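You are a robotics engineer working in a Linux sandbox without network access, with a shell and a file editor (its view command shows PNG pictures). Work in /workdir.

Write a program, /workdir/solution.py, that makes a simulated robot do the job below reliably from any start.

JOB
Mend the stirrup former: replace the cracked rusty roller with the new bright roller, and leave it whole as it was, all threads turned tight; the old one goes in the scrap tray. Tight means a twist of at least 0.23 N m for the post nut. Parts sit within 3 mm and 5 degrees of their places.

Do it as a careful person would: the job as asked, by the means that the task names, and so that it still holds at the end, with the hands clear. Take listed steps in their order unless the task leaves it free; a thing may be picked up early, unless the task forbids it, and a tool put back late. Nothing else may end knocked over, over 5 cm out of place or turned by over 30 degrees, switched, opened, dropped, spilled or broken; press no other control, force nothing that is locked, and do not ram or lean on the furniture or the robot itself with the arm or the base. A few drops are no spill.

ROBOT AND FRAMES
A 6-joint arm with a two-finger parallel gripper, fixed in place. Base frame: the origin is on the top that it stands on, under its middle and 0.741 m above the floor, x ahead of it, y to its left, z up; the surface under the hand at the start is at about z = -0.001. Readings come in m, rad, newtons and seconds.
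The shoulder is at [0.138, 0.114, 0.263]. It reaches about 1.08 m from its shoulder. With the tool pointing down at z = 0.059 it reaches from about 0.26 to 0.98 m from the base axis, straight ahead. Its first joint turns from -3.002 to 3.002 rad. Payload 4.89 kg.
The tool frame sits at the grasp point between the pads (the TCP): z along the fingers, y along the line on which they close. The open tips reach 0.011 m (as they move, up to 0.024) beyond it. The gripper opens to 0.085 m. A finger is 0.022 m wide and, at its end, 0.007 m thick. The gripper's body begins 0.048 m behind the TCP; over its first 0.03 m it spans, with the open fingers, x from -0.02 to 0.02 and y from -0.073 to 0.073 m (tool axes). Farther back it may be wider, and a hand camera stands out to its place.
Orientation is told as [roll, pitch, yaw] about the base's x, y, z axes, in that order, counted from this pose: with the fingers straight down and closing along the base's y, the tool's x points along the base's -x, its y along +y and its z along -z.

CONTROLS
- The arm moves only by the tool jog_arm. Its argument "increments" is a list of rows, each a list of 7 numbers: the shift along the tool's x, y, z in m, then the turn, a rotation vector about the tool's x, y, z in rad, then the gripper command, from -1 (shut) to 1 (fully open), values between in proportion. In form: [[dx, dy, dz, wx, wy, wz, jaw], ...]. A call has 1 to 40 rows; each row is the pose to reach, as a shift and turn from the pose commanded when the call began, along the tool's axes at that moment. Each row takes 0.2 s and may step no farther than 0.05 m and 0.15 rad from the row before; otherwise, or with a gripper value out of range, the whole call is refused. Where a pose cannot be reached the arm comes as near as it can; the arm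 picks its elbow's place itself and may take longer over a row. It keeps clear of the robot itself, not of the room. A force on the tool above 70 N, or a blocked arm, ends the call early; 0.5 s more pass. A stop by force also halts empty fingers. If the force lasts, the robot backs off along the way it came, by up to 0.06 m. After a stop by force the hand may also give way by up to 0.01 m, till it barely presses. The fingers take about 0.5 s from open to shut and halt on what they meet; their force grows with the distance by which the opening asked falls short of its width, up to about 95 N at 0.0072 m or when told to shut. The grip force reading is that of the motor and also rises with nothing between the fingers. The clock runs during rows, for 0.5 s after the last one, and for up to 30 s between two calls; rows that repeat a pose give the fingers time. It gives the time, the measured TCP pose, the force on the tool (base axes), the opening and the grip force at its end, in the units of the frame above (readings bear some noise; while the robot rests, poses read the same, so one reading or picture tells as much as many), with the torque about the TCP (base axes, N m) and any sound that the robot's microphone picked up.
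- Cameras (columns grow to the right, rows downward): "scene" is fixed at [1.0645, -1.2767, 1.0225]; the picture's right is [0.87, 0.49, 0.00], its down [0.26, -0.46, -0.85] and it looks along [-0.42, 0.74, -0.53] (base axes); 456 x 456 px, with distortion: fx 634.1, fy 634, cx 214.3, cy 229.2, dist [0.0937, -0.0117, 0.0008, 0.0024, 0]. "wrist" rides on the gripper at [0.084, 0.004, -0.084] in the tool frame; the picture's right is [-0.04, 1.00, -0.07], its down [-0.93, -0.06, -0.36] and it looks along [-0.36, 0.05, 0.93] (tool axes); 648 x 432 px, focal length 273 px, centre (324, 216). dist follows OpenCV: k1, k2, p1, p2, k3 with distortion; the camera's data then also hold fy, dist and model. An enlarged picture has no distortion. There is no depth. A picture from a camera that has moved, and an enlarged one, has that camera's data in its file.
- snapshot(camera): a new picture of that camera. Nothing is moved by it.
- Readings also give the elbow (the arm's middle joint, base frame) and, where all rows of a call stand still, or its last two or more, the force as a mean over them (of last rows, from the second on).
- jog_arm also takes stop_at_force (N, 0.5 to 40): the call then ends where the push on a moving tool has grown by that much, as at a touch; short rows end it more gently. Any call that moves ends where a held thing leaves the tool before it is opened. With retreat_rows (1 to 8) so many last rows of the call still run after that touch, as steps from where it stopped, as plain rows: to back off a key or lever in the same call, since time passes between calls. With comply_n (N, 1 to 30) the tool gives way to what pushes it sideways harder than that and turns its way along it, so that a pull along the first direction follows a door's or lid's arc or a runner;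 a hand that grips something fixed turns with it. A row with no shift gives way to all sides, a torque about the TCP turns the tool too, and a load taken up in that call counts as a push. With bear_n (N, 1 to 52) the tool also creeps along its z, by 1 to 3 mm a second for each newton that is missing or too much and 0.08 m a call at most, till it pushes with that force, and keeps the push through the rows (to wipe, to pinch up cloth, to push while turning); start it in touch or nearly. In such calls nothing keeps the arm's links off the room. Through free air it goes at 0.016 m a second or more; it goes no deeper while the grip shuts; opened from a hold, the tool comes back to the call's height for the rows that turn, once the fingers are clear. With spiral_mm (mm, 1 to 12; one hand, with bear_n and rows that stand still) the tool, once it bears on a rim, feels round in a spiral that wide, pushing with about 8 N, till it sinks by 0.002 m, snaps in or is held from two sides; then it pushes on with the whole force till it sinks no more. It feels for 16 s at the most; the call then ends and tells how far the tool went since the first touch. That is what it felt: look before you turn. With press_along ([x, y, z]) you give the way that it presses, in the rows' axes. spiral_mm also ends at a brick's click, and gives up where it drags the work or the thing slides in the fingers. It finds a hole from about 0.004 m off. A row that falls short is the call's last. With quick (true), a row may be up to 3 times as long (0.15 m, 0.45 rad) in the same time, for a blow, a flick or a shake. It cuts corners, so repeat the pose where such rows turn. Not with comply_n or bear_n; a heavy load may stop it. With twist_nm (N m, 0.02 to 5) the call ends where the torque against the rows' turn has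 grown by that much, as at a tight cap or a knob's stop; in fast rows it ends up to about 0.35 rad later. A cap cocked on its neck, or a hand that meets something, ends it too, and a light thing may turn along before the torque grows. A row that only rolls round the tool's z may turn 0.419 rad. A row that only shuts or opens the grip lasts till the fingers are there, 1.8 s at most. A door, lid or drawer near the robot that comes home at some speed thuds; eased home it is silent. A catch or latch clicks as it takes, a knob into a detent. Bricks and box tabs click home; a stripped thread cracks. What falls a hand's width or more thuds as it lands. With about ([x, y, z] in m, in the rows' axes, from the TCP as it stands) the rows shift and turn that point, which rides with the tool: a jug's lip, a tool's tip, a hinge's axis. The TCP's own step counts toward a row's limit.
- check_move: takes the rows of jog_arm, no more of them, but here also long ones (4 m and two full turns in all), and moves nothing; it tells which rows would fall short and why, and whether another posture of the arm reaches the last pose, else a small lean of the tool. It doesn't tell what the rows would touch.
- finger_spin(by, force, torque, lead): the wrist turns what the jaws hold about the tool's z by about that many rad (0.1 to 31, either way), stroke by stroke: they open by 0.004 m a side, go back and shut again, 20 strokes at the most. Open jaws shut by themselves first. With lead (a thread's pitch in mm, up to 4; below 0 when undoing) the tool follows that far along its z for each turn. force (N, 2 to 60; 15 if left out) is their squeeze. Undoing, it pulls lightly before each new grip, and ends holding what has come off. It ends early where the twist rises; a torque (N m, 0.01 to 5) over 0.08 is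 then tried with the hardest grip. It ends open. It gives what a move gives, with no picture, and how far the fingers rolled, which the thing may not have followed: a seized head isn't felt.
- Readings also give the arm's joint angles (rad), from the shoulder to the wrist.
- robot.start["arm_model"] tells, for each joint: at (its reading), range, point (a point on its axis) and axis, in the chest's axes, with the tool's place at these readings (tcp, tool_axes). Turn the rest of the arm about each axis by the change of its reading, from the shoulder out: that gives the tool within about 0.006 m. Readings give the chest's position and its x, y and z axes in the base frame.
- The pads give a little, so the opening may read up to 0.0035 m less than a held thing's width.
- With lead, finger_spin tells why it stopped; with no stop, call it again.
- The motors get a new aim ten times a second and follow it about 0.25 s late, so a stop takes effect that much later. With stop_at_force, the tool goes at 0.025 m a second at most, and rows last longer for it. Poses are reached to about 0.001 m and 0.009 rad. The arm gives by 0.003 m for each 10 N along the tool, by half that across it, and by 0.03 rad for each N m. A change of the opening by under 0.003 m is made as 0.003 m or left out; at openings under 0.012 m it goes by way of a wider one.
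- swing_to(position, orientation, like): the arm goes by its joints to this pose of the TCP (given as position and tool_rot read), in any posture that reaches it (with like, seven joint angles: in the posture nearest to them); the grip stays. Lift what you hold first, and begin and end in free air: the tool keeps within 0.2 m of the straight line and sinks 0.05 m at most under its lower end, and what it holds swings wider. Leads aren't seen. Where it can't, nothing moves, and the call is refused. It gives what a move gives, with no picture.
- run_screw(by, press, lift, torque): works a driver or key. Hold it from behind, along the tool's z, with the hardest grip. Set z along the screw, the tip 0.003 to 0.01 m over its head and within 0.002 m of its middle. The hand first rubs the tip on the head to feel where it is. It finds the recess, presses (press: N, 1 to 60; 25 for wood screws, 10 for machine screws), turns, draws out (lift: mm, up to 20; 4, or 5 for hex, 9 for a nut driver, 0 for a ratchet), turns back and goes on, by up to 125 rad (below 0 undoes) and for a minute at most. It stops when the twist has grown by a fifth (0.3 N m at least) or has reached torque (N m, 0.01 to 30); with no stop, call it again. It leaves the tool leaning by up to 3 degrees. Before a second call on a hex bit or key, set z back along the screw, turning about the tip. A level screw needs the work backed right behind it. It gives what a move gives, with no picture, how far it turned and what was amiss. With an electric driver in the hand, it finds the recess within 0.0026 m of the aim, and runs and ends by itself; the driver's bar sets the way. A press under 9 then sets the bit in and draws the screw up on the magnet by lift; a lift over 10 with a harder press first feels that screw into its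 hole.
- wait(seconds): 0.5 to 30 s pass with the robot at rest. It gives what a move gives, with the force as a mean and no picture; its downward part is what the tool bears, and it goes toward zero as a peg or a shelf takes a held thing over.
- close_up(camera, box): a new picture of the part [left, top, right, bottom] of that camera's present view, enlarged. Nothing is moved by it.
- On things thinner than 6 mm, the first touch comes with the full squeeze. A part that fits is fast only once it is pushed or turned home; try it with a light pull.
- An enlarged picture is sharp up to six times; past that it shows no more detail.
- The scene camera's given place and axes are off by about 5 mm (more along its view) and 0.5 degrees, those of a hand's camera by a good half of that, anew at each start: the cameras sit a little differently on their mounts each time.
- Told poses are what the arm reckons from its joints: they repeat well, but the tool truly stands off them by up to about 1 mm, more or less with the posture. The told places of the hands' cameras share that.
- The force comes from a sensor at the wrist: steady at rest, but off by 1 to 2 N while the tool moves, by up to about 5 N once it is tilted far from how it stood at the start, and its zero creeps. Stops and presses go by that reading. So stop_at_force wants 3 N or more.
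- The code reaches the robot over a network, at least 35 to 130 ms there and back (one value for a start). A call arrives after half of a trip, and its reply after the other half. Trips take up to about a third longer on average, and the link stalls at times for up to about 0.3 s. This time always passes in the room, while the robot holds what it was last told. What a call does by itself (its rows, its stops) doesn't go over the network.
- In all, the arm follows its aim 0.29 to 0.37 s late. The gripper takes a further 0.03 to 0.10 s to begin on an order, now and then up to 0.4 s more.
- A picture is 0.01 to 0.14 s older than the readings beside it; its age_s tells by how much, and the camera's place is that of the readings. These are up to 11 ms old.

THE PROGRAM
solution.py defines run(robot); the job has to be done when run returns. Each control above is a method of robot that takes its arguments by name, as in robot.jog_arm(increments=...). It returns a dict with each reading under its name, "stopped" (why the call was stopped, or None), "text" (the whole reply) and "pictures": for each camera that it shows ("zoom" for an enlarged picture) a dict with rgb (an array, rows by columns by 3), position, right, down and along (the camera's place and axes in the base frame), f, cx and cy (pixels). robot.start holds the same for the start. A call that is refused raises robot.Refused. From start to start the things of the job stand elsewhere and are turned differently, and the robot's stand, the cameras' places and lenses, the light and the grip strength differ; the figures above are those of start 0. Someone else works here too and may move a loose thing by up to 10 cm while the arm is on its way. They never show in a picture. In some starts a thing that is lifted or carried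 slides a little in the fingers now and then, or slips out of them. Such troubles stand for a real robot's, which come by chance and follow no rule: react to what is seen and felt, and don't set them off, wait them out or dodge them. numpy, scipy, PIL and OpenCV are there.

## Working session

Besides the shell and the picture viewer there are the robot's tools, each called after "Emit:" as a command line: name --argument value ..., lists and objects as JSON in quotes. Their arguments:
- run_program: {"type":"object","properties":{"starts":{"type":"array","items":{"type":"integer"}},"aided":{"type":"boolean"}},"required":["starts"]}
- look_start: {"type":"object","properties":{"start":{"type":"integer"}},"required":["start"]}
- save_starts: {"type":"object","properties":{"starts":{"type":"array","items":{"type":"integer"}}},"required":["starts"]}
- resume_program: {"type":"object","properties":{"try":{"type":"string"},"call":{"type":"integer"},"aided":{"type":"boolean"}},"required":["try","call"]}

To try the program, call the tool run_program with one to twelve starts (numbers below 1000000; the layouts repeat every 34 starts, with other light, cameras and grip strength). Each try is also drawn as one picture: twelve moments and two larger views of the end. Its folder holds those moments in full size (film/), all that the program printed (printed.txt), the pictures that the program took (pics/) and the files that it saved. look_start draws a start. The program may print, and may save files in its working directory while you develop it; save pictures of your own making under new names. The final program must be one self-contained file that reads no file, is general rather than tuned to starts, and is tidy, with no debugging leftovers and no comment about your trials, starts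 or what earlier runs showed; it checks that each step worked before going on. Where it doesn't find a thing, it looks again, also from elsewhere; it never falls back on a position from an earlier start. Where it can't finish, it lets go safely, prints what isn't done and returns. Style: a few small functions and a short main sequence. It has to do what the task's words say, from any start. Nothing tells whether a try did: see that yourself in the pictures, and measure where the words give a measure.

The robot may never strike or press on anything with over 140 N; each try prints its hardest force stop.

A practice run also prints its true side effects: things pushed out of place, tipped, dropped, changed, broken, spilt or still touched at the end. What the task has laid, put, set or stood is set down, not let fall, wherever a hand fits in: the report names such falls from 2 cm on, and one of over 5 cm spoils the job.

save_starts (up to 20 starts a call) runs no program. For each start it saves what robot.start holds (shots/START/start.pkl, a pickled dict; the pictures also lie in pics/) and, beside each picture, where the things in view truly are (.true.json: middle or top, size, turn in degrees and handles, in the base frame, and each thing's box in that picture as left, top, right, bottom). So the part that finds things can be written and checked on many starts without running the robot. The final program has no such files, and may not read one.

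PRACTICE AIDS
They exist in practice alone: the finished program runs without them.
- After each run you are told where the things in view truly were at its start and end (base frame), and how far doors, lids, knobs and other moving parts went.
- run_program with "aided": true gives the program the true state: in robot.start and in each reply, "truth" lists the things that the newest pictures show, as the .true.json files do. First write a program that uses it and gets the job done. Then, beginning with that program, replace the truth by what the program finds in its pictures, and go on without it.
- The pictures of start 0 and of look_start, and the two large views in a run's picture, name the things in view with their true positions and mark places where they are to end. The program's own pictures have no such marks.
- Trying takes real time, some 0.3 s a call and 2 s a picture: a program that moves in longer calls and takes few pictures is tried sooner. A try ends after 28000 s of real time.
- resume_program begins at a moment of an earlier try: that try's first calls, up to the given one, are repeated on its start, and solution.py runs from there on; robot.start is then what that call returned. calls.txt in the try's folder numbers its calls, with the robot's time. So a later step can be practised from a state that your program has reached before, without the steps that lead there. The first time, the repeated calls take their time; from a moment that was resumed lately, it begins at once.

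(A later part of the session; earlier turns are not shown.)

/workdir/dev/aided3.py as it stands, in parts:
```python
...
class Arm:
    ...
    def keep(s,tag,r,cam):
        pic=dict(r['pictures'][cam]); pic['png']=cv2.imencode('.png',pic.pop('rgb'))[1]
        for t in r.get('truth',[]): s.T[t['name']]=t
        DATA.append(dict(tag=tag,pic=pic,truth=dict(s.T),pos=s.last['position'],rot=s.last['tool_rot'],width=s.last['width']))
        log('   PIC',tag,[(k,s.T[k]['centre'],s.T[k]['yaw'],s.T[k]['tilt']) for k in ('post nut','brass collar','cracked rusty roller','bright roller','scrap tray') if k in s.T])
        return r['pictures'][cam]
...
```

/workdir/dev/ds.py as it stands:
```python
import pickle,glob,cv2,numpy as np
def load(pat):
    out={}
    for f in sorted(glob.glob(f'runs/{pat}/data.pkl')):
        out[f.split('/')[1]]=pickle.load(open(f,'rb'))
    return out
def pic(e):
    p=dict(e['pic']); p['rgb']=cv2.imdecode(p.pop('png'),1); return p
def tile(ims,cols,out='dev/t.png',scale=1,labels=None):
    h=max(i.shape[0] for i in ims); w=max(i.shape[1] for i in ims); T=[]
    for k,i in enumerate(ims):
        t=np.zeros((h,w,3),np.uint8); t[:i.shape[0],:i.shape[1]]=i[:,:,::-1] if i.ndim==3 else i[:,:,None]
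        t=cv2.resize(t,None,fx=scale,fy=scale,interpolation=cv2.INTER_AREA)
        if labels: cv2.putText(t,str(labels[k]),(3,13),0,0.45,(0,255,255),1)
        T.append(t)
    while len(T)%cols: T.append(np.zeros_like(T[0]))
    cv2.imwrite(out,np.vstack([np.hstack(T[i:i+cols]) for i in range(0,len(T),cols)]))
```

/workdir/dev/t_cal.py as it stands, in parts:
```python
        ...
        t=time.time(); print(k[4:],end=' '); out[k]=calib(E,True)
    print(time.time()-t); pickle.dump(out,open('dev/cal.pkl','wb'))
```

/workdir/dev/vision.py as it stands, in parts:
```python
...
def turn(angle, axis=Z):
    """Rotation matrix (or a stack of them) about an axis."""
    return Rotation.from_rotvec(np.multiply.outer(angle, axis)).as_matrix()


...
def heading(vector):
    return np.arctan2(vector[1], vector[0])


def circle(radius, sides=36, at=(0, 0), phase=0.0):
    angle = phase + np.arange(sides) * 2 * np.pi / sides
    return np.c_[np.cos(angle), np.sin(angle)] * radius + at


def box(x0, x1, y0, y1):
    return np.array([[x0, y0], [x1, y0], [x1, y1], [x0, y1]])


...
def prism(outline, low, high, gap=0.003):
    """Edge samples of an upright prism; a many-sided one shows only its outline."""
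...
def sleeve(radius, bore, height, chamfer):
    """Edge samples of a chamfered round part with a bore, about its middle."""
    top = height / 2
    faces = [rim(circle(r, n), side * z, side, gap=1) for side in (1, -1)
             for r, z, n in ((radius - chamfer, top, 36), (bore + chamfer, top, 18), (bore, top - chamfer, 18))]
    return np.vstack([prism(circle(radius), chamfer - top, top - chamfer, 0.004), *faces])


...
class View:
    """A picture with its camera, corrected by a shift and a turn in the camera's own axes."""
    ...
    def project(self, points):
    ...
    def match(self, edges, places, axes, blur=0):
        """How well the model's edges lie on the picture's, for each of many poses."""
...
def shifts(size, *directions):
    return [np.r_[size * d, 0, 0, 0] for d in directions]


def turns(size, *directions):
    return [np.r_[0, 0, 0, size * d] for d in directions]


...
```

View /workdir/dev/t.png

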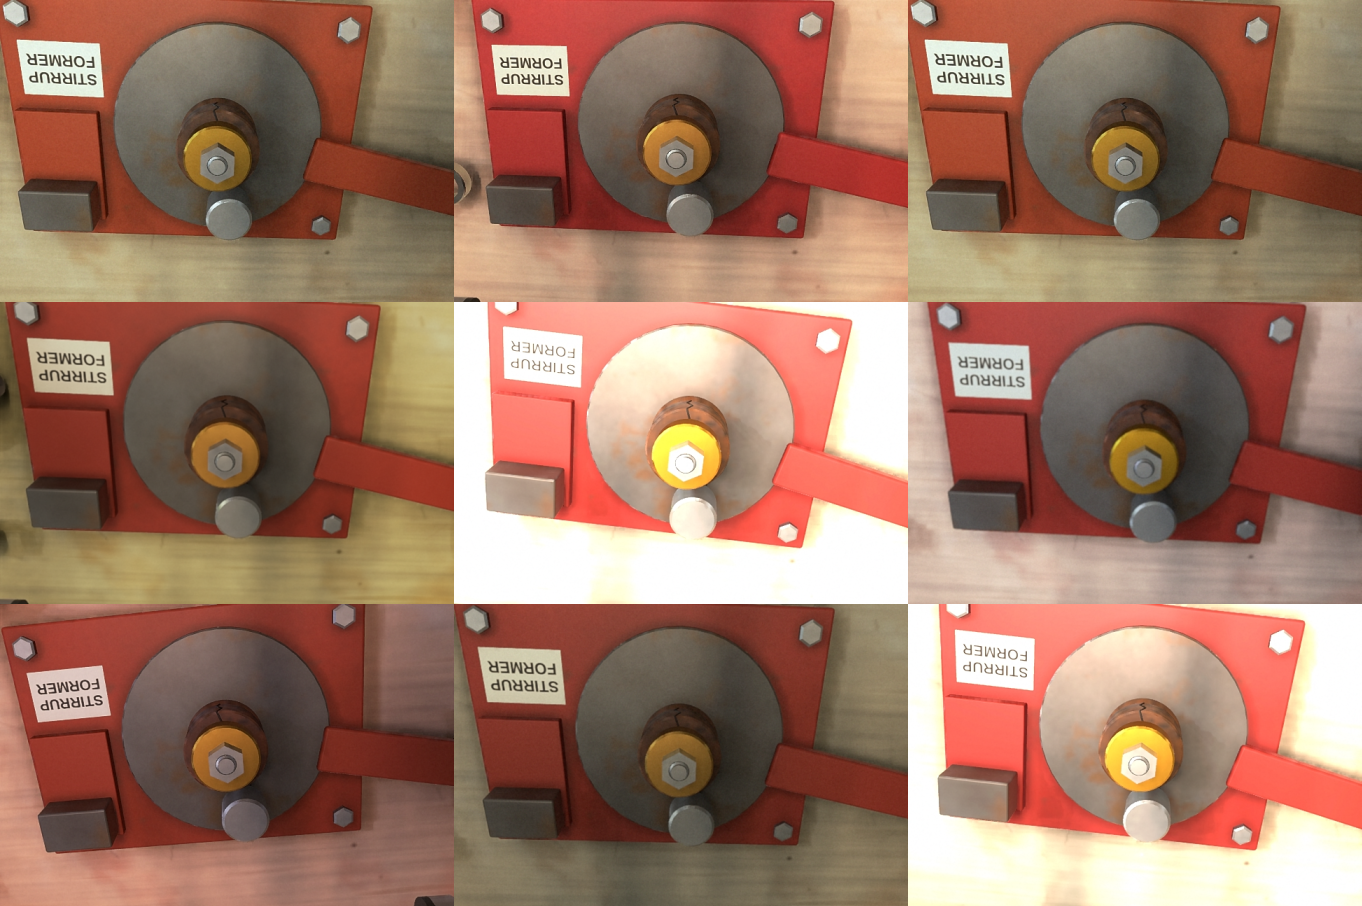

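```bash
cd /workdir; cat > dev/rect.py <<'E'
import sys; sys.path.insert(0,'dev')
from ds import *; from vision import *
CAL=pickle.load(open('dev/cal.pkl','rb'))
D={**load('009_*'),**load('010_*'),**load('012_*')}
def rect(v,o,R,x0,x1,y0,y1,z,cell):
    xs=np.arange(x0,x1+1e-9,cell); ys=np.arange(y1,y0-1e-9,-cell)
    P=o+xs[None,:,None]*R[:,0]+ys[:,None,None]*R[:,1]+z*R[:,2]
    uv=v.project(P).astype(np.float32)
    im=cv2.remap(v.rgb,uv,None,cv2.INTER_CUBIC).astype(np.float32)
    ok=((uv>=1)&(uv<=np.array(v.rgb.shape[1::-1])-2)).all(-1)
    im[~ok]=np.nan
    return im
def grid(im,x0,y1,cell,step=0.01):
    im=np.ascontiguousarray(np.nan_to_num(im).clip(0,255).astype(np.uint8)); h,w=im.shape[:2]
    for k in range(int(np.ceil(x0/step-1e-6)),1000):
        u=int(round((k*step-x0)/cell))
        if u>=w: break
        im[:,u]=im[:,u]*0.7+np.array([0,60,70])*(1.0 if k%5==0 else 0.4)
        if k%2==0: cv2.putText(im,str(int(round(k*step*1000))),(u-8,10),0,0.33,(255,255,0),1)
    for k in range(int(np.floor(y1/step+1e-6)),-1000,-1):
        v=int(round((y1-k*step)/cell))
        if v>=h: break
        im[v]=im[v]*0.7+np.array([0,60,70])*(1.0 if k%5==0 else 0.4)
        if k%2==0: cv2.putText(im,str(int(round(k*step*1000))),(0,v+4),0,0.33,(255,255,0),1)
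    return im
def frame(k):
    m,c,T=CAL[k]; return m,c-Z*0.070,turn(np.radians(T['brass collar']['yaw'])),T
E
python3 - <<'E'
import sys; sys.path.insert(0,'dev')
from rect import *
import warnings; warnings.simplefilter('ignore')
ims=[]
for z,tags,b in((0.012,('cal_hi',),(-0.1,0.15,-0.09,0.09)),(0.021,('cal_hi',),(-0.1,0.15,-0.09,0.09))):
    L=[]
    for k,E in D.items():
        m,o,R,T=frame(k)
        for e in E:
            if e['tag'] in tags: L.append(rect(View(pic(e),m),o,R,*b,z,0.00035))
    ims.append(grid(np.nanmedian(L,0)*1.3,b[0],b[3],0.00035))
L=[]
b=(-0.27,0.16,-0.1,0.1)
for k,E in D.items():
    m,o,R,T=frame(k)
    for e in E:
        if e['tag'] in('over',): L.append(rect(View(pic(e),m),o,R,*b,0.012,0.0004))
tile(ims,2)
a=cv2.imread('dev/t.png'); g=grid(np.nanmedian(L,0)*1.3,b[0],b[3],0.0004)[:,:,::-1]
g=np.pad(g,((0,0),(0,a.shape[1]-g.shape[1]),(0,0)))
cv2.imwrite('dev/t.png',np.vstack([a,g]))
E
```

```text
(no output)
```

View /workdir/dev/t.png

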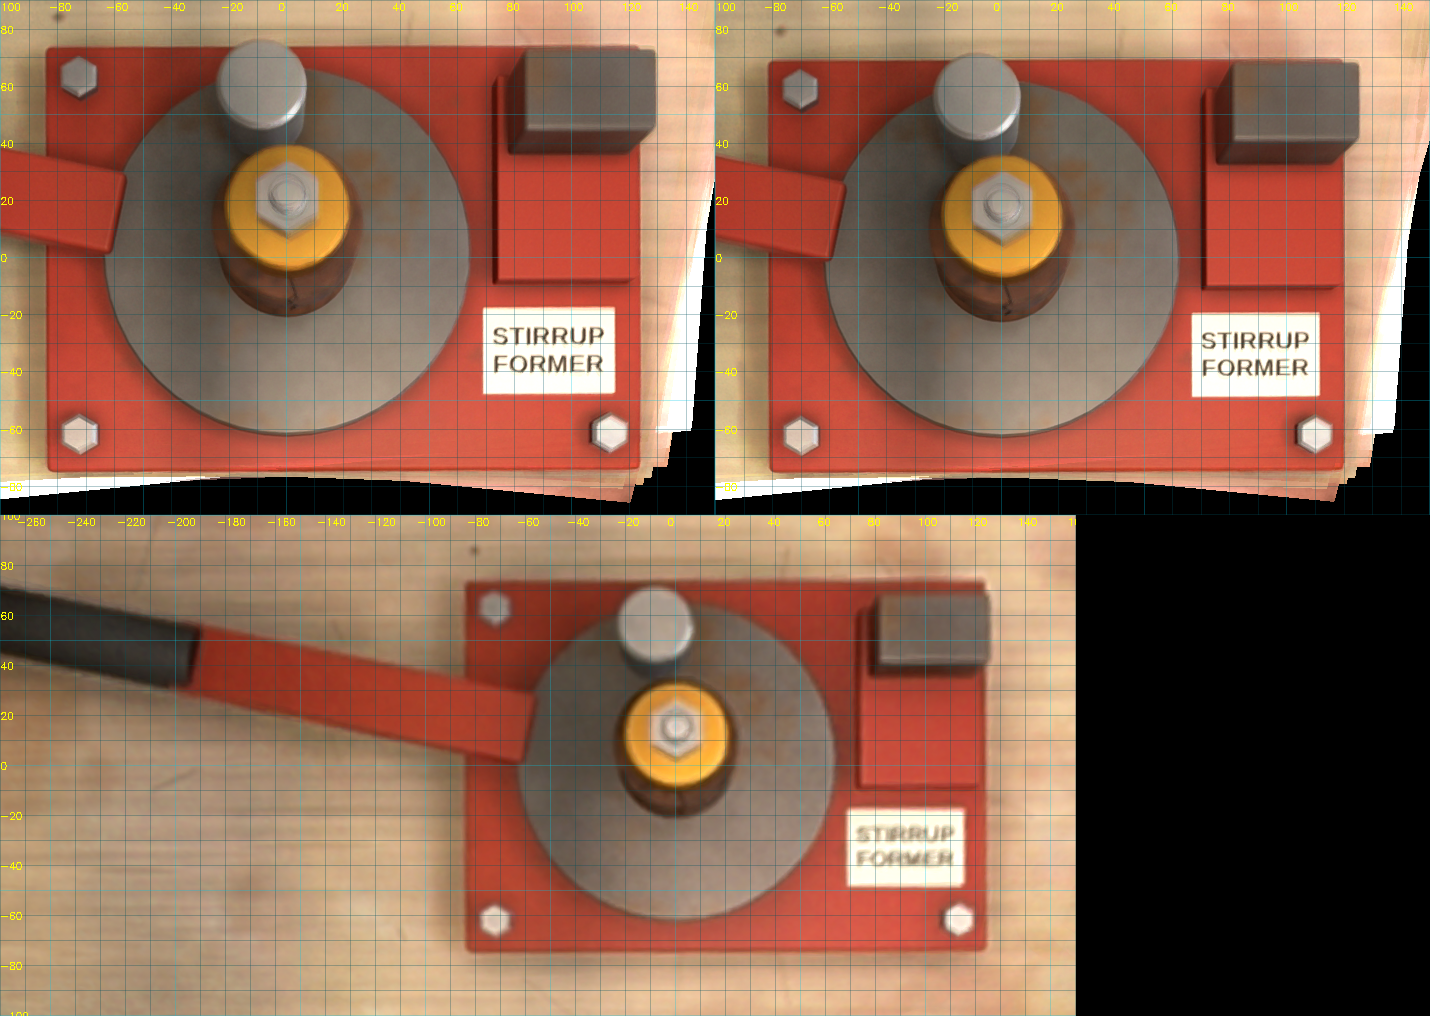

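```bash
cd /workdir; cat > dev/geo.py <<'E'
import sys; sys.path.insert(0,'dev')
from rect import *
from scipy.optimize import minimize
np.set_printoptions(precision=2,suppress=True,linewidth=200)
def views(tags,keys=None):
    V=[]
    for k,E in D.items():
        if keys and not k.startswith(keys): continue
        m,o,R,T=frame(k)
        for e in E:
            if e['tag'] in tags: V.append((View(pic(e),m),o,R,e,k))
    return V
def opt(name,f,x0,V,blurs=(3,0)):
    x=np.array(x0,float)
    for b in blurs:
        def c(x):
            ed=f(*(x/1000)); return -np.mean([v.match(ed,o[None],R[None],b)[0] for v,o,R,*_ in V])
        r=minimize(c,x,method='Nelder-Mead',options=dict(initial_simplex=np.vstack([x,x+np.eye(len(x))*(1.5 if b else 0.5)]),xatol=0.03,fatol=1e-4,maxfev=400)); x=r.x
    print(name,x,'%.2f'%-r.fun); return x
if __name__=='__main__':
    V=views(('cal_hi','cal','over'),'012')
    opt('plate',lambda a,b,c,z:rim(box(a,b,-c,c),z,gap=0.008),[-84,124,74,12],V)
    opt('disc',lambda r,z:rim(circle(r),z,gap=1),[62,21],V)
    opt('label',lambda a,b,c,d,z:rim(box(a,b,c,d),z),[69,115,-47.5,-17.5,12],V)
    opt('pad',lambda a,b,c,z:rim(box(a,b,c,0.03),z),[73,119,-10,21],V)
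    opt('block',lambda a,b,c,d,z:rim(box(a,b,c,d),z),[75,115,35,57,48],V)
    opt('pin',lambda r,a,b,z:rim(circle(r,at=(a,b)),z,gap=1),[14,-9,44,52],V)
    opt('bolt',lambda r,a,b,z:rim(circle(r,6,at=(a,b),phase=np.pi/6),z),[6.5,-72,-62,16],V)
    def lever(a,x0,x1,w,z):
        return rim(box(-x1,-x0,-w,w)@turn(a*1000*np.pi/180)[:2,:2].T,z,gap=0.006)
    opt('lever',lever,[-12,60,196,13,25],V)
    opt('collar',lambda r,z:rim(circle(r),z,gap=1),[17,66],V)
    opt('collar',lambda r,z:rim(circle(r),z,gap=1),[18,65],V,(0,))
    opt('stud',lambda r,z:rim(circle(r),z,gap=1),[4,76],V,(0,))
E
time python3 dev/geo.py
```

```text
plate [-84.4  124.66  74.67  10.28] 0.28
disc [62.08 20.25] 0.43
label [ 68.46 114.77 -47.57 -17.61  12.56] 0.36
pad [ 72.43 120.91  -9.    18.96] 0.26
block [ 74.63 114.91  31.51  55.9   43.9 ] 0.24
pin [12.58 -7.97 45.03 46.07] 0.43
bolt [  6.98 -71.18 -61.87  15.97] 0.34
lever [-11.82  58.34 185.98  13.67  22.41] 0.23
collar [17.9  64.94] 0.72
collar [17.9  64.95] 0.72
stud [ 3.9  76.44] 0.46
real	0m9.838s
user	0m9.659s
sys	0m0.360s
```

```bash
cd /workdir; python3 - <<'E'
import sys; sys.path.insert(0,'dev')
from rect import *
import warnings; warnings.simplefilter('ignore')
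ims=[]
b=(-0.12,0.12,-0.04,0.04)
for k,E in D.items():
    if not k.startswith('012'): continue
    m,o,R,T=frame(k)
    e=[e for e in E if e['tag']=='spanner'][0]; s=e['truth']['combination spanner']
    print(k,s,np.round((np.array(s['centre'])-o)@R,3),s['yaw']-T['brass collar']['yaw'])
    ims.append(grid(rect(View(pic(e),m),np.array(s['centre']),turn(np.radians(s['yaw'])),*b,0,0.00035),b[0],b[3],0.00035))
tile(ims,2)
E
```

```text
012_start12 {'name': 'combination spanner', 'centre': [0.674, -0.212, 0.016], 'size': [0.215, 0.039, 0.011], 'yaw': -45.0, 'tilt': 2, 'foot_top_z': [0.01, 0.022], 'handles': [[0.674, -0.213, 0.016]]} [0.27  0.091 0.019] 5.0
012_start13 {'name': 'combination spanner', 'centre': [0.686, -0.193, 0.017], 'size': [0.215, 0.039, 0.011], 'yaw': -44.0, 'tilt': 2, 'foot_top_z': [0.011, 0.023], 'handles': [[0.686, -0.194, 0.017]]} [0.28  0.081 0.019] 1.0
012_start16 {'name': 'combination spanner', 'centre': [0.605, -0.202, 0.013], 'size': [0.215, 0.039, 0.011], 'yaw': -68.0, 'tilt': 2, 'foot_top_z': [0.007, 0.019], 'handles': [[0.605, -0.203, 0.013]]} [0.298 0.066 0.019] -20.0
012_start22 {'name': 'combination spanner', 'centre': [0.379, -0.648, 0.017], 'size': [0.215, 0.039, 0.011], 'yaw': -88.0, 'tilt': 2, 'foot_top_z': [0.01, 0.023], 'handles': [[0.379, -0.649, 0.017]]} [0.279 0.082 0.019] 1.0
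012_start23 {'name': 'combination spanner', 'centre': [0.268, -0.305, 0.011], 'size': [0.215, 0.039, 0.011], 'yaw': 85.0, 'tilt': 1, 'foot_top_z': [0.004, 0.017], 'handles': [[0.269, -0.304, 0.011]]} [0.269 0.072 0.019] -10.0
012_start28 {'name': 'combination spanner', 'centre': [0.087, 0.35, 0.01], 'size': [0.215, 0.039, 0.011], 'yaw': -135.0, 'tilt': 2, 'foot_top_z': [0.004, 0.016], 'handles': [[0.086, 0.35, 0.01]]} [0.281 0.079 0.019] 0.0
012_start31 {'name': 'combination spanner', 'centre': [0.729, -0.148, 0.012], 'size': [0.215, 0.039, 0.011], 'yaw': -41.0, 'tilt': 2, 'foot_top_z': [0.006, 0.018], 'handles': [[0.729, -0.15, 0.012]]} [0.279 0.082 0.019] 1.0
012_start42 {'name': 'combination spanner', 'centre': [0.587, -0.234, 0.016], 'size': [0.215, 0.039, 0.011], 'yaw': -48.0, 'tilt': 2, 'foot_top_z': [0.009, 0.022], 'handles': [[0.587, -0.235, 0.016]]} [0.279 0.081 0.019] 1.0
012_start5 {'name': 'combination spanner', 'centre': [0.228, -0.293, 0.013], 'size': [0.215, 0.039, 0.011], 'yaw': 79.0, 'tilt': 2, 'foot_top_z': [0.007, 0.019], 'handles': [[0.229, -0.292, 0.013]]} [0.305 0.086 0.019] -17.0
012_start76 {'name': 'combination spanner', 'centre': [0.587, -0.234, 0.016], 'size': [0.215, 0.039, 0.011], 'yaw': -48.0, 'tilt': 2, 'foot_top_z': [0.009, 0.022], 'handles': [[0.587, -0.235, 0.016]]} [0.28  0.081 0.019] 1.0
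```

View /workdir/dev/t.png

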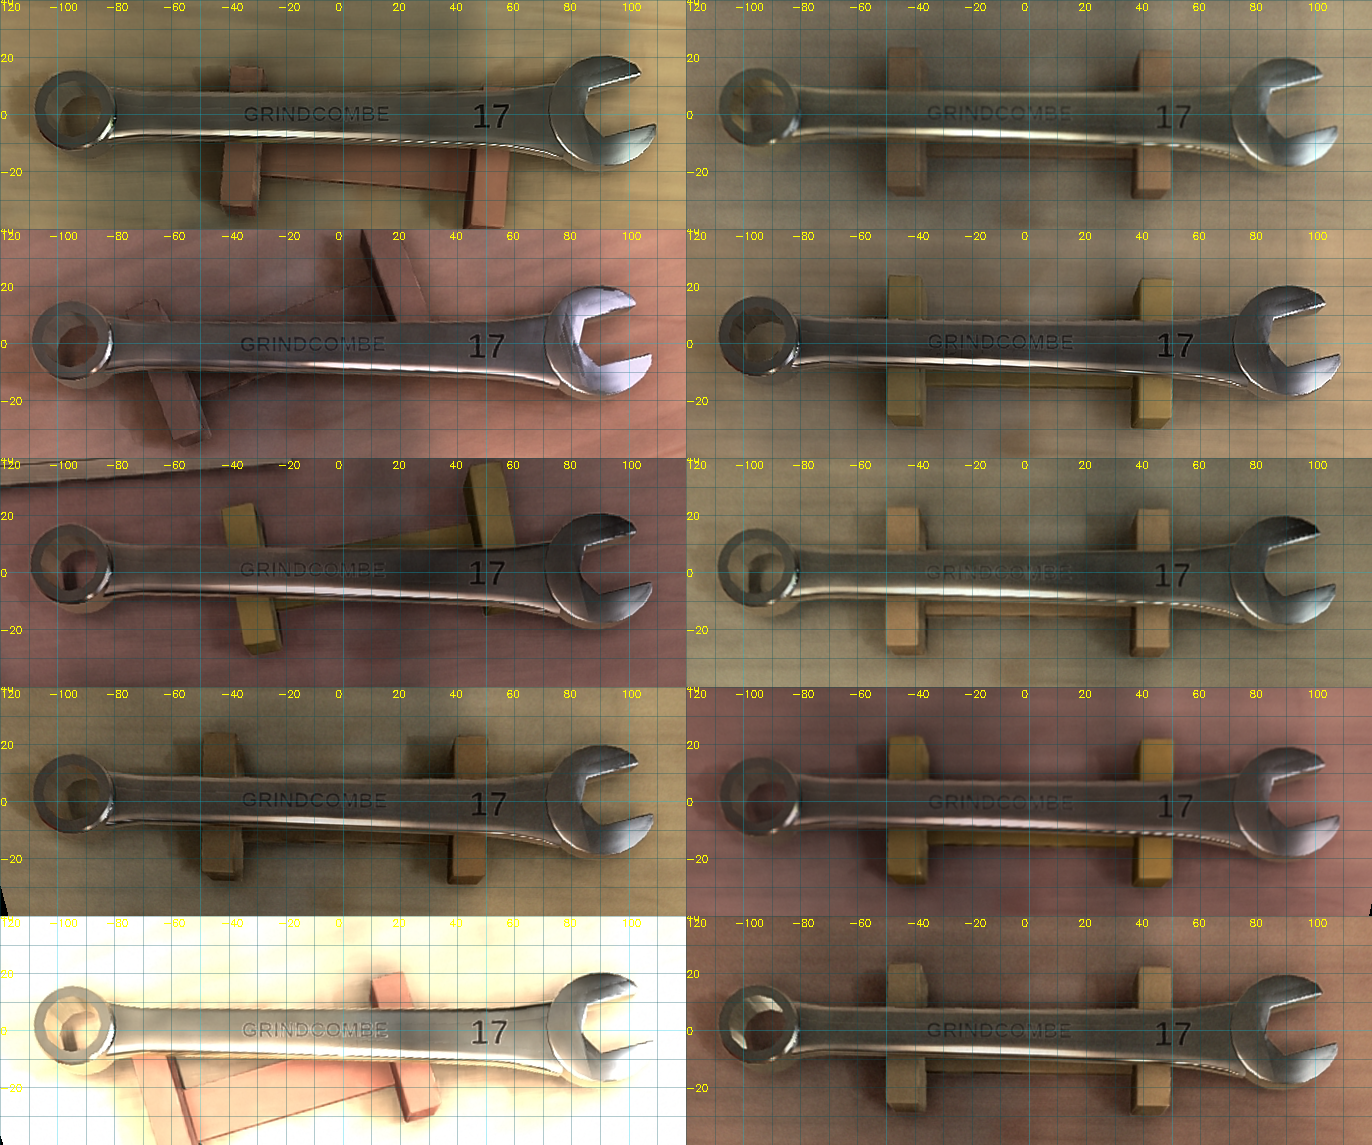

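```bash
cd /workdir; grep -h EVENT runs/010_*/log.txt | cut -c1-200 | head -90
```

```text
EVENT held post nut [ 0.0008  0.0003 -0.001 ] 1
EVENT held brass collar [-0.0007  0.0001  0.0005] 0
EVENT lost brass collar put dt 6.0 dz -0.033 dxy 0.161 now [ 0.002 -0.001  0.006] tilt 0 stopped in row 5: the held thing left th
EVENT held brass collar [ 0.0003 -0.     -0.0006] 0
EVENT held cracked rusty roller [-0.0001  0.0002 -0.0007] 0
EVENT held bright roller [-0.0004 -0.0005  0.0004] 0
EVENT held brass collar [ 0.0002 -0.0003 -0.0002] 0
EVENT held post nut [ 0.0003 -0.0002 -0.0003] 0
EVENT held post nut [-0.0003  0.0006 -0.0006] 1
EVENT held brass collar [-0.0006  0.0004 -0.0004] 0
EVENT held cracked rusty roller [-0.0001  0.0007 -0.0001] 0
EVENT held bright roller [0.0003 0.0005 0.0004] 0
EVENT held brass collar [0.0004 0.0008 0.001 ] 0
EVENT held post nut [-0.0001  0.0006 -0.0022] 0
EVENT held post nut [ 0.0003  0.0001 -0.0027] 1
EVENT held brass collar [0.0004 0.0006 0.0004] 0
EVENT held cracked rusty roller [ 0.0001 -0.0001 -0.0003] 0
EVENT held bright roller [ 0.0007 -0.0002  0.    ] 0
EVENT lost brass collar lift dt 1.6 dz 0.038 dxy 0.000 now [-0.    -0.     0.006] tilt 0 stopped in row 6: the held thing left th
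EVENT held brass collar [-0.0009  0.0005  0.0005] 0
EVENT held post nut [-0.0008 -0.0003  0.0005] 0
EVENT held post nut [ 0.0016 -0.0001 -0.0017] 1
EVENT held brass collar [ 0.     -0.0003 -0.0008] 0
EVENT held cracked rusty roller [ 0.0004 -0.0002  0.0016] 0
EVENT held bright roller [ 0.0006  0.0001 -0.0001] 1
EVENT held brass collar [-0.0012 -0.     -0.0003] 0
EVENT held post nut [ 0.0003 -0.0002  0.0007] 0
EVENT held post nut [0.0009 0.0001 0.0002] 1
EVENT held brass collar [-0.0002  0.0005  0.0004] 0
EVENT held cracked rusty roller [ 0.0006  0.0005 -0.0007] 0
EVENT held bright roller [-0.0007 -0.0003  0.    ] 0
EVENT held brass collar [ 0.0001 -0.0003  0.0009] 0
EVENT held post nut [ 0.0004 -0.0002 -0.0004] 0
EVENT held post nut [ 0.0001  0.0001 -0.0003] 2
EVENT held brass collar [0.     0.0011 0.0004] 1
EVENT held cracked rusty roller [0.0003 0.0005 0.0005] 0
EVENT held bright roller [-0.0006  0.0006  0.0004] 0
EVENT held brass collar [ 0.0019  0.0004 -0.0015] 1
EVENT held post nut [-0.0001  0.0012  0.0001] 0
EVENT held post nut [-0.     -0.0002 -0.    ] 1
EVENT held brass collar [-0.0005  0.0002  0.0001] 0
EVENT held cracked rusty roller [ 0.0002 -0.      0.0008] 0
EVENT held bright roller [-0.0006  0.0004  0.0005] 0
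EVENT lost bright roller put dt 10.0 dz 0.045 dxy 0.235 now [-0.001  0.     0.038] tilt 0 stopped in row 15: the held thing left t
EVENT held bright roller [ 0.0001  0.0002 -0.0001] 0
EVENT held brass collar [-0.0002  0.0002  0.0002] 0
EVENT held post nut [0.0002 0.0003 0.0003] 0
EVENT held post nut [-0.0006  0.0004  0.0007] 1
EVENT held brass collar [ 0.0001  0.0003 -0.0004] 0
EVENT held cracked rusty roller [-0.0006  0.      0.    ] 0
EVENT held bright roller [-0.0005 -0.      0.0012] 0
EVENT held brass collar [-0.0002 -0.0001 -0.0006] 0
EVENT held post nut [ 0.0002  0.0001 -0.0002] 0
EVENT held post nut [-0.0007  0.0006 -0.0015] 0
EVENT lost post nut put dt 8.2 dz -0.081 dxy 0.140 now [0.    0.001 0.004] tilt 0 stopped in row 10: the force on the tool
EVENT held post nut [ 0.0002 -0.     -0.0009] 0
EVENT held brass collar [0.0003 0.0006 0.002 ] 0
EVENT held cracked rusty roller [0.0001 0.0008 0.0004] 0
EVENT held bright roller [-0.0003 -0.0004 -0.0006] 1
EVENT held brass collar [ 0.0013 -0.     -0.0003] 0
EVENT held post nut [-0.0006 -0.0008  0.0001] 0
EVENT nut it turns too hard, or the strokes slip, at about 0.70 N m
```

```bash
cd /workdir; python3 - <<'E'
import sys; sys.path.insert(0,'dev')
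from rect import *
ims=[];L=[]
for k in ('010_start2','010_start5','010_start11'):
    for e in D[k]:
        if e['tag'].startswith('held'): ims.append(pic(e)['rgb']); L.append(k+e['tag'])
    ims=ims[:len(ims)//6*6]; L=L[:len(ims)]
tile(ims,6,scale=0.38,labels=L)
E
```

```text
(no output)
```

View /workdir/dev/t.png

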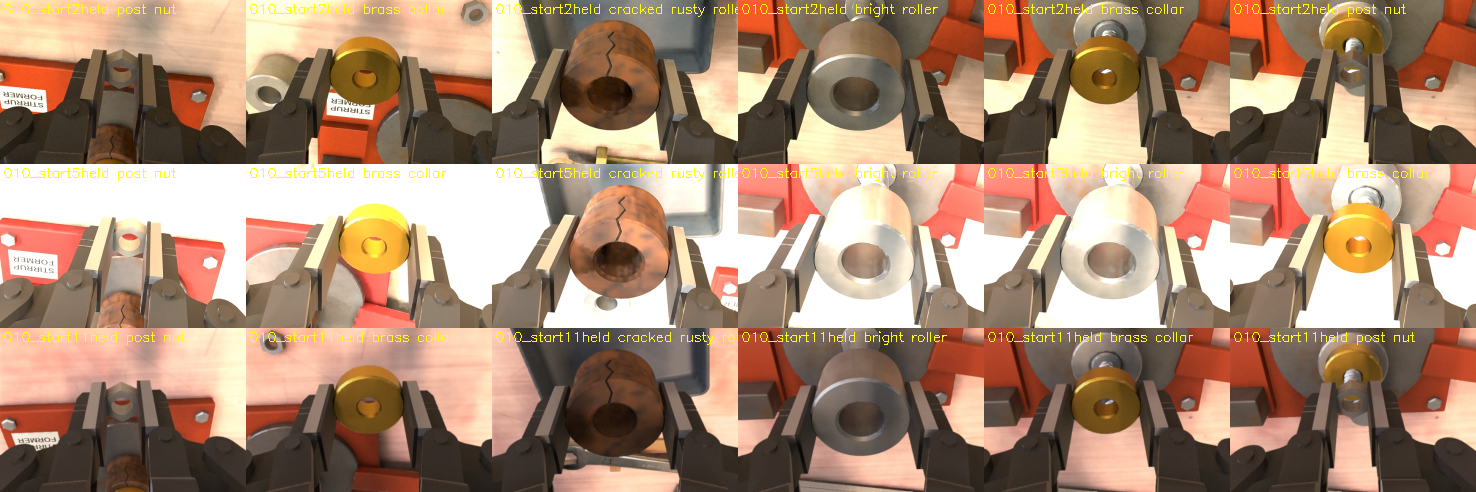

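```bash
cd /workdir; cat > dev/geo2.py <<'E'
import sys; sys.path.insert(0,'dev')
from geo import *
import warnings; warnings.simplefilter('ignore')
def posed(tags,name,edges,tol=0.0015,keys=None,yaw=False):
    out=[]
    for v,o,R,e,k in views(tags,keys):
        t=e['truth'][name]; p=np.array(t['centre']); Rm=turn(np.radians(t['yaw']))
        p,Rm,s=fit([v],edges,p,Rm,shifts(tol,X,Y)+(turns(0.01,Z) if yaw else []),tol)
        out.append((v,p,Rm,e,k,s))
    print(name,len(out),np.array([x[-1] for x in out]))
    return out
V=posed(('near bright roller',),'bright roller',sleeve(0.023,0.0105,0.032,0.001))
opt('outer',lambda r,z:prism(circle(r),-z,z,0.004),[23,15],V,(0,))
for r in (22,11.5,10.5): opt('ring',lambda r:rim(circle(r),0.016,gap=1),[r],V,(0,))
ims=[grid(np.nanmedian([rect(v,p,turn(heading(v.eye-p)),-0.03,0.04,-0.03,0.03,0.016,0.00015) for v,p,R,*_ in V],0),-0.03,0.03,0.00015)]
V=posed(('near cracked rusty roller',),'cracked rusty roller',sleeve(0.023,0.0105,0.032,0.001))
ims+=[grid(np.nanmedian([rect(v,p,turn(heading(v.eye-p)),-0.03,0.04,-0.03,0.03,0.016,0.00015) for v,p,R,*_ in V],0),-0.03,0.03,0.00015)]
V=posed(('near brass collar',),'brass collar',sleeve(0.018,0.0055,0.012,0.001))
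opt('outer',lambda r,z:prism(circle(r),-z,z,0.004),[18,5],V,(0,))
for r in (17,6.5,5.5): opt('ring',lambda r:rim(circle(r),0.006,gap=1),[r],V,(0,))
V=[x for x in V if x[1][2]<0.03]
ims+=[grid(np.nanmedian([rect(v,p,turn(heading(v.eye-p)),-0.03,0.04,-0.03,0.03,0.006,0.00015) for v,p,R,*_ in V],0),-0.03,0.03,0.00015)]
L=[]
for v,o,R,e,k in views(('over2',))[::5]:
    t=e['truth']['scrap tray']; p=np.array(t['centre']); Rm=turn(np.radians(t['yaw']))
    ims.append(grid(rect(v,p,Rm,-0.09,0.09,-0.075,0.075,0.0175,0.0004),-0.09,0.075,0.0004))
tile(ims,3)
E
time python3 dev/geo2.py
```

```text
bright roller 25 [0.55 0.56 0.44 0.58 0.51 0.53 0.53 0.52 0.55 0.52 0.53 0.48 0.48 0.49 0.52 0.55 0.18 0.5  0.55 0.46 0.21 0.48 0.52 0.53 0.45]
outer [22.93 14.82] 0.58
ring [21.95] 0.57
ring [11.84] 0.64
ring [11.84] 0.64
cracked rusty roller 15 [0.42 0.43 0.42 0.43 0.48 0.4  0.43 0.44 0.42 0.42 0.46 0.42 0.47 0.46 0.46]
brass collar 30 [0.52 0.61 0.57 0.51 0.58 0.56 0.6  0.59 0.54 0.62 0.52 0.6  0.59 0.55 0.68 0.55 0.61 0.59 0.55 0.61 0.55 0.64 0.49 0.62 0.58 0.71 0.57 0.68 0.52 0.66]
outer [17.95  4.82] 0.72
ring [16.94] 0.57
ring [6.36] 0.55
ring [6.36] 0.55
real	0m8.691s
user	0m8.097s
sys	0m0.836s
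```

View /workdir/dev/t.png

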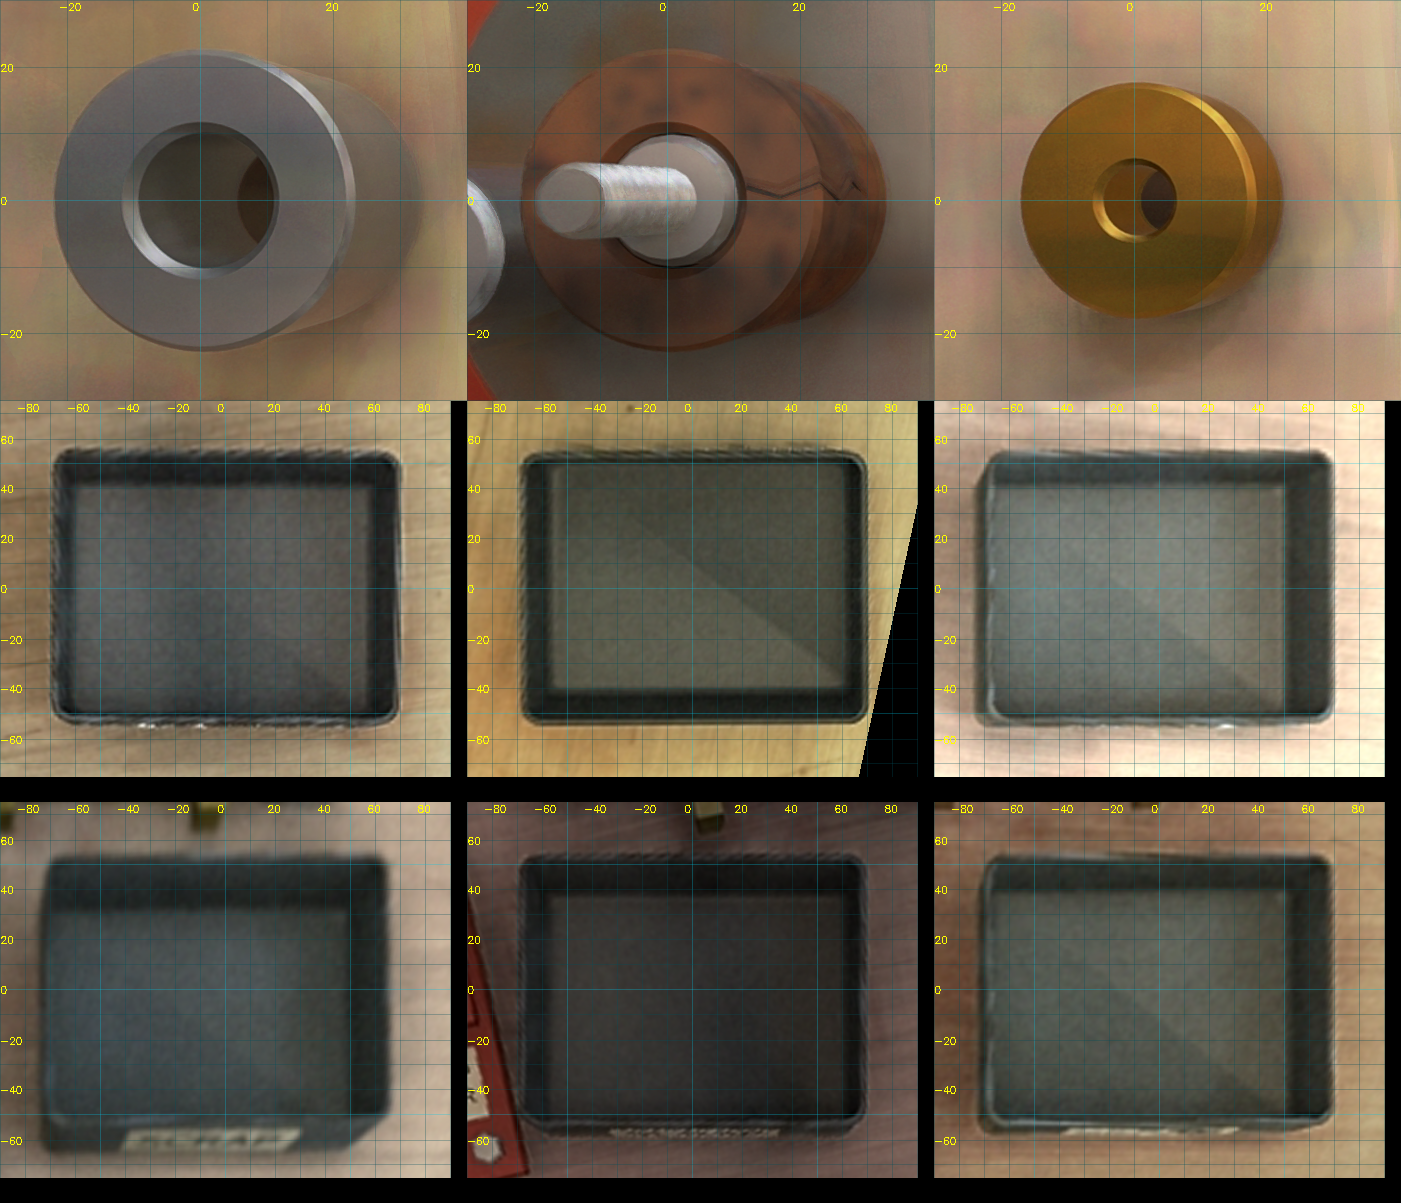

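```bash
cd /workdir; python3 - <<'E'
import sys; sys.path.insert(0,'dev')
from geo import *
ims=[]
for tag,b in(('jaw',(0.06,0.115,-0.025,0.025)),('ring',(-0.115,-0.06,-0.025,0.025))):
  for v,o,R,e,k in views((tag,))[3:9:2]:
    s=e['truth']['combination spanner']
    ims.append(grid(rect(v,np.array(s['centre']),turn(np.radians(s['yaw'])),*b,0.003,0.00012),b[0],b[3],0.00012,0.005))
    print(k,(v.eye-s['centre'])@turn(np.radians(s['yaw']))*1000)
tile(ims,3)
E
```

```text
012_start22 [ -5.28 -85.9  215.15]
012_start28 [ -1.31 -80.48 217.87]
012_start42 [ -1.5  -77.35 211.13]
012_start22 [ -5.28 -85.79 215.16]
012_start28 [ -1.31 -80.48 217.97]
012_start42 [ -1.51 -77.21 211.13]
```

View /workdir/dev/t.png

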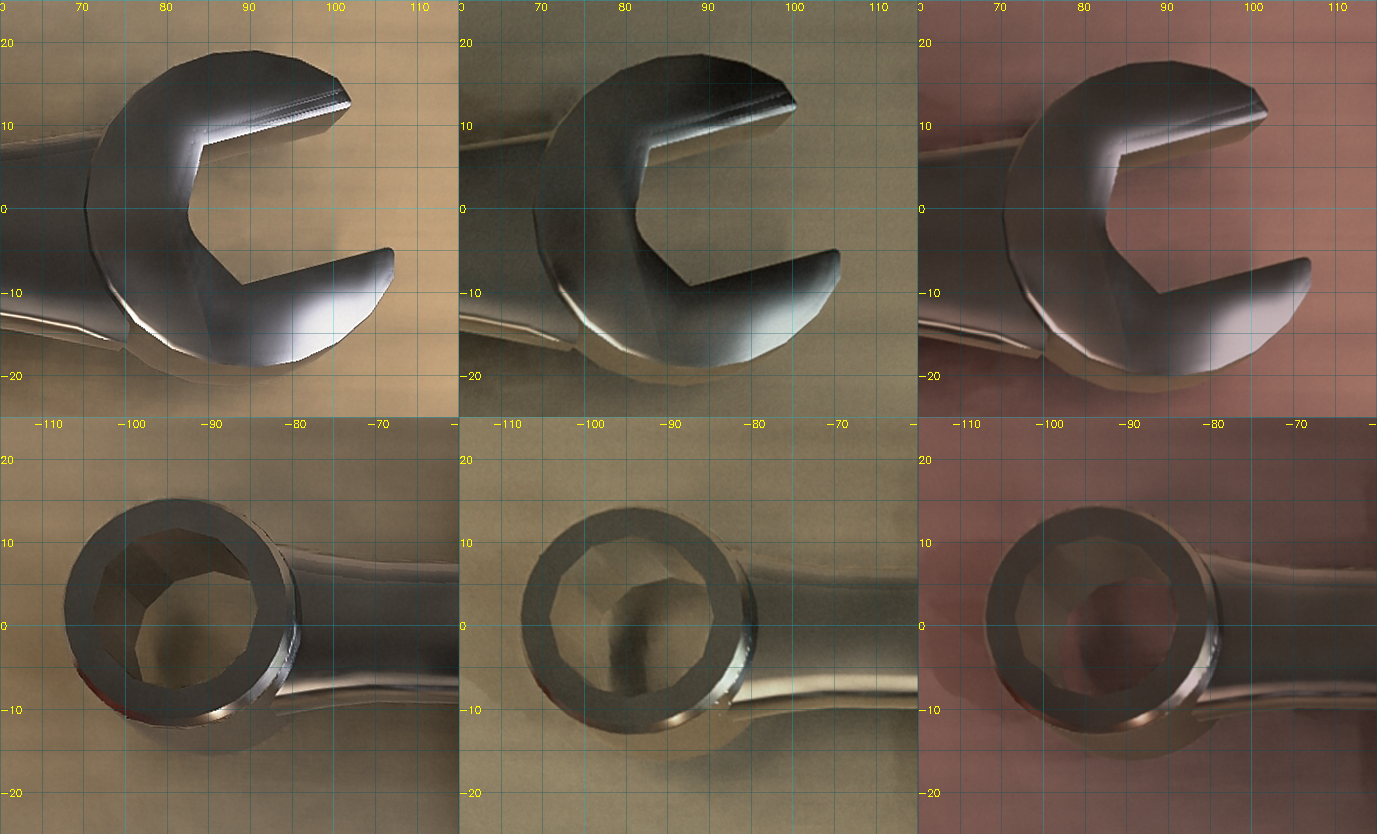

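```bash
cd /workdir
python3 - <<'E'
import json,numpy as np
import sys; sys.path.insert(0,'dev')
from vision import *
np.set_printoptions(precision=0,suppress=True,linewidth=200)
import matplotlib
E
python3 - <<'E'
import json,numpy as np,cv2
import sys; sys.path.insert(0,'dev')
from vision import *
from ds import tile
ims=[]
for s in range(34):
    T={}
    for s2 in (s,s+34):
      for c in('scene','wrist'):
        try:
            for t in json.load(open(f'shots/{s2}/pics/000_{c}.true.json'))['things']: T.setdefault(t['name'],t)
        except FileNotFoundError: pass
    k=[n for n in('brass collar','cracked rusty roller','post nut') if n in T]
    if not k: print(s,'no former',list(T)); continue
    o=np.array(T[k[0]]['centre']); psi=np.radians(T[k[0]]['yaw']); R=turn(psi)
    im=np.full((230,360,3),255,np.uint8)
    def px(p): return np.round(np.c_[130+p[:,0]*380,105-p[:,1]*380]).astype(np.int32)
    def poly(P,col): cv2.polylines(im,[px(P)],True,col,1)
    poly(box(-0.084,0.125,-0.075,0.075),(200,0,0)); poly(box(-0.33,-0.058,-0.013,0.013)@turn(-0.21)[:2,:2].T,(200,0,0)); poly(circle(0.023),(200,0,0))
    for n,col in(('bright roller',(0,0,0)),('scrap tray',(0,0,200)),('leaflet',(0,150,0)),('combination spanner',(150,0,150))):
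        if n in T:
            t=T[n]; c=(np.array(t['centre'])-o)@R; a,b=np.array(t['size'][:2])/2
            poly((circle(0.023) if n=='bright roller' else box(-a,a,-b,b))@turn(np.radians(t['yaw'])-psi)[:2,:2].T+c[:2],col)
    poly(circle(0.28,60,(-o@R)[:2]),(150,150,150))
    ims.append(im); cv2.putText(im,str(s),(3,225),0,0.5,(0,0,0),1); cv2.rectangle(im,(0,0),(359,229),(0,0,0))
tile(ims,5,scale=0.85)
E
```

```text
Traceback (most recent call last):
  File "<stdin>", line 5, in <module>
ModuleNotFoundError: No module named 'matplotlib'
```

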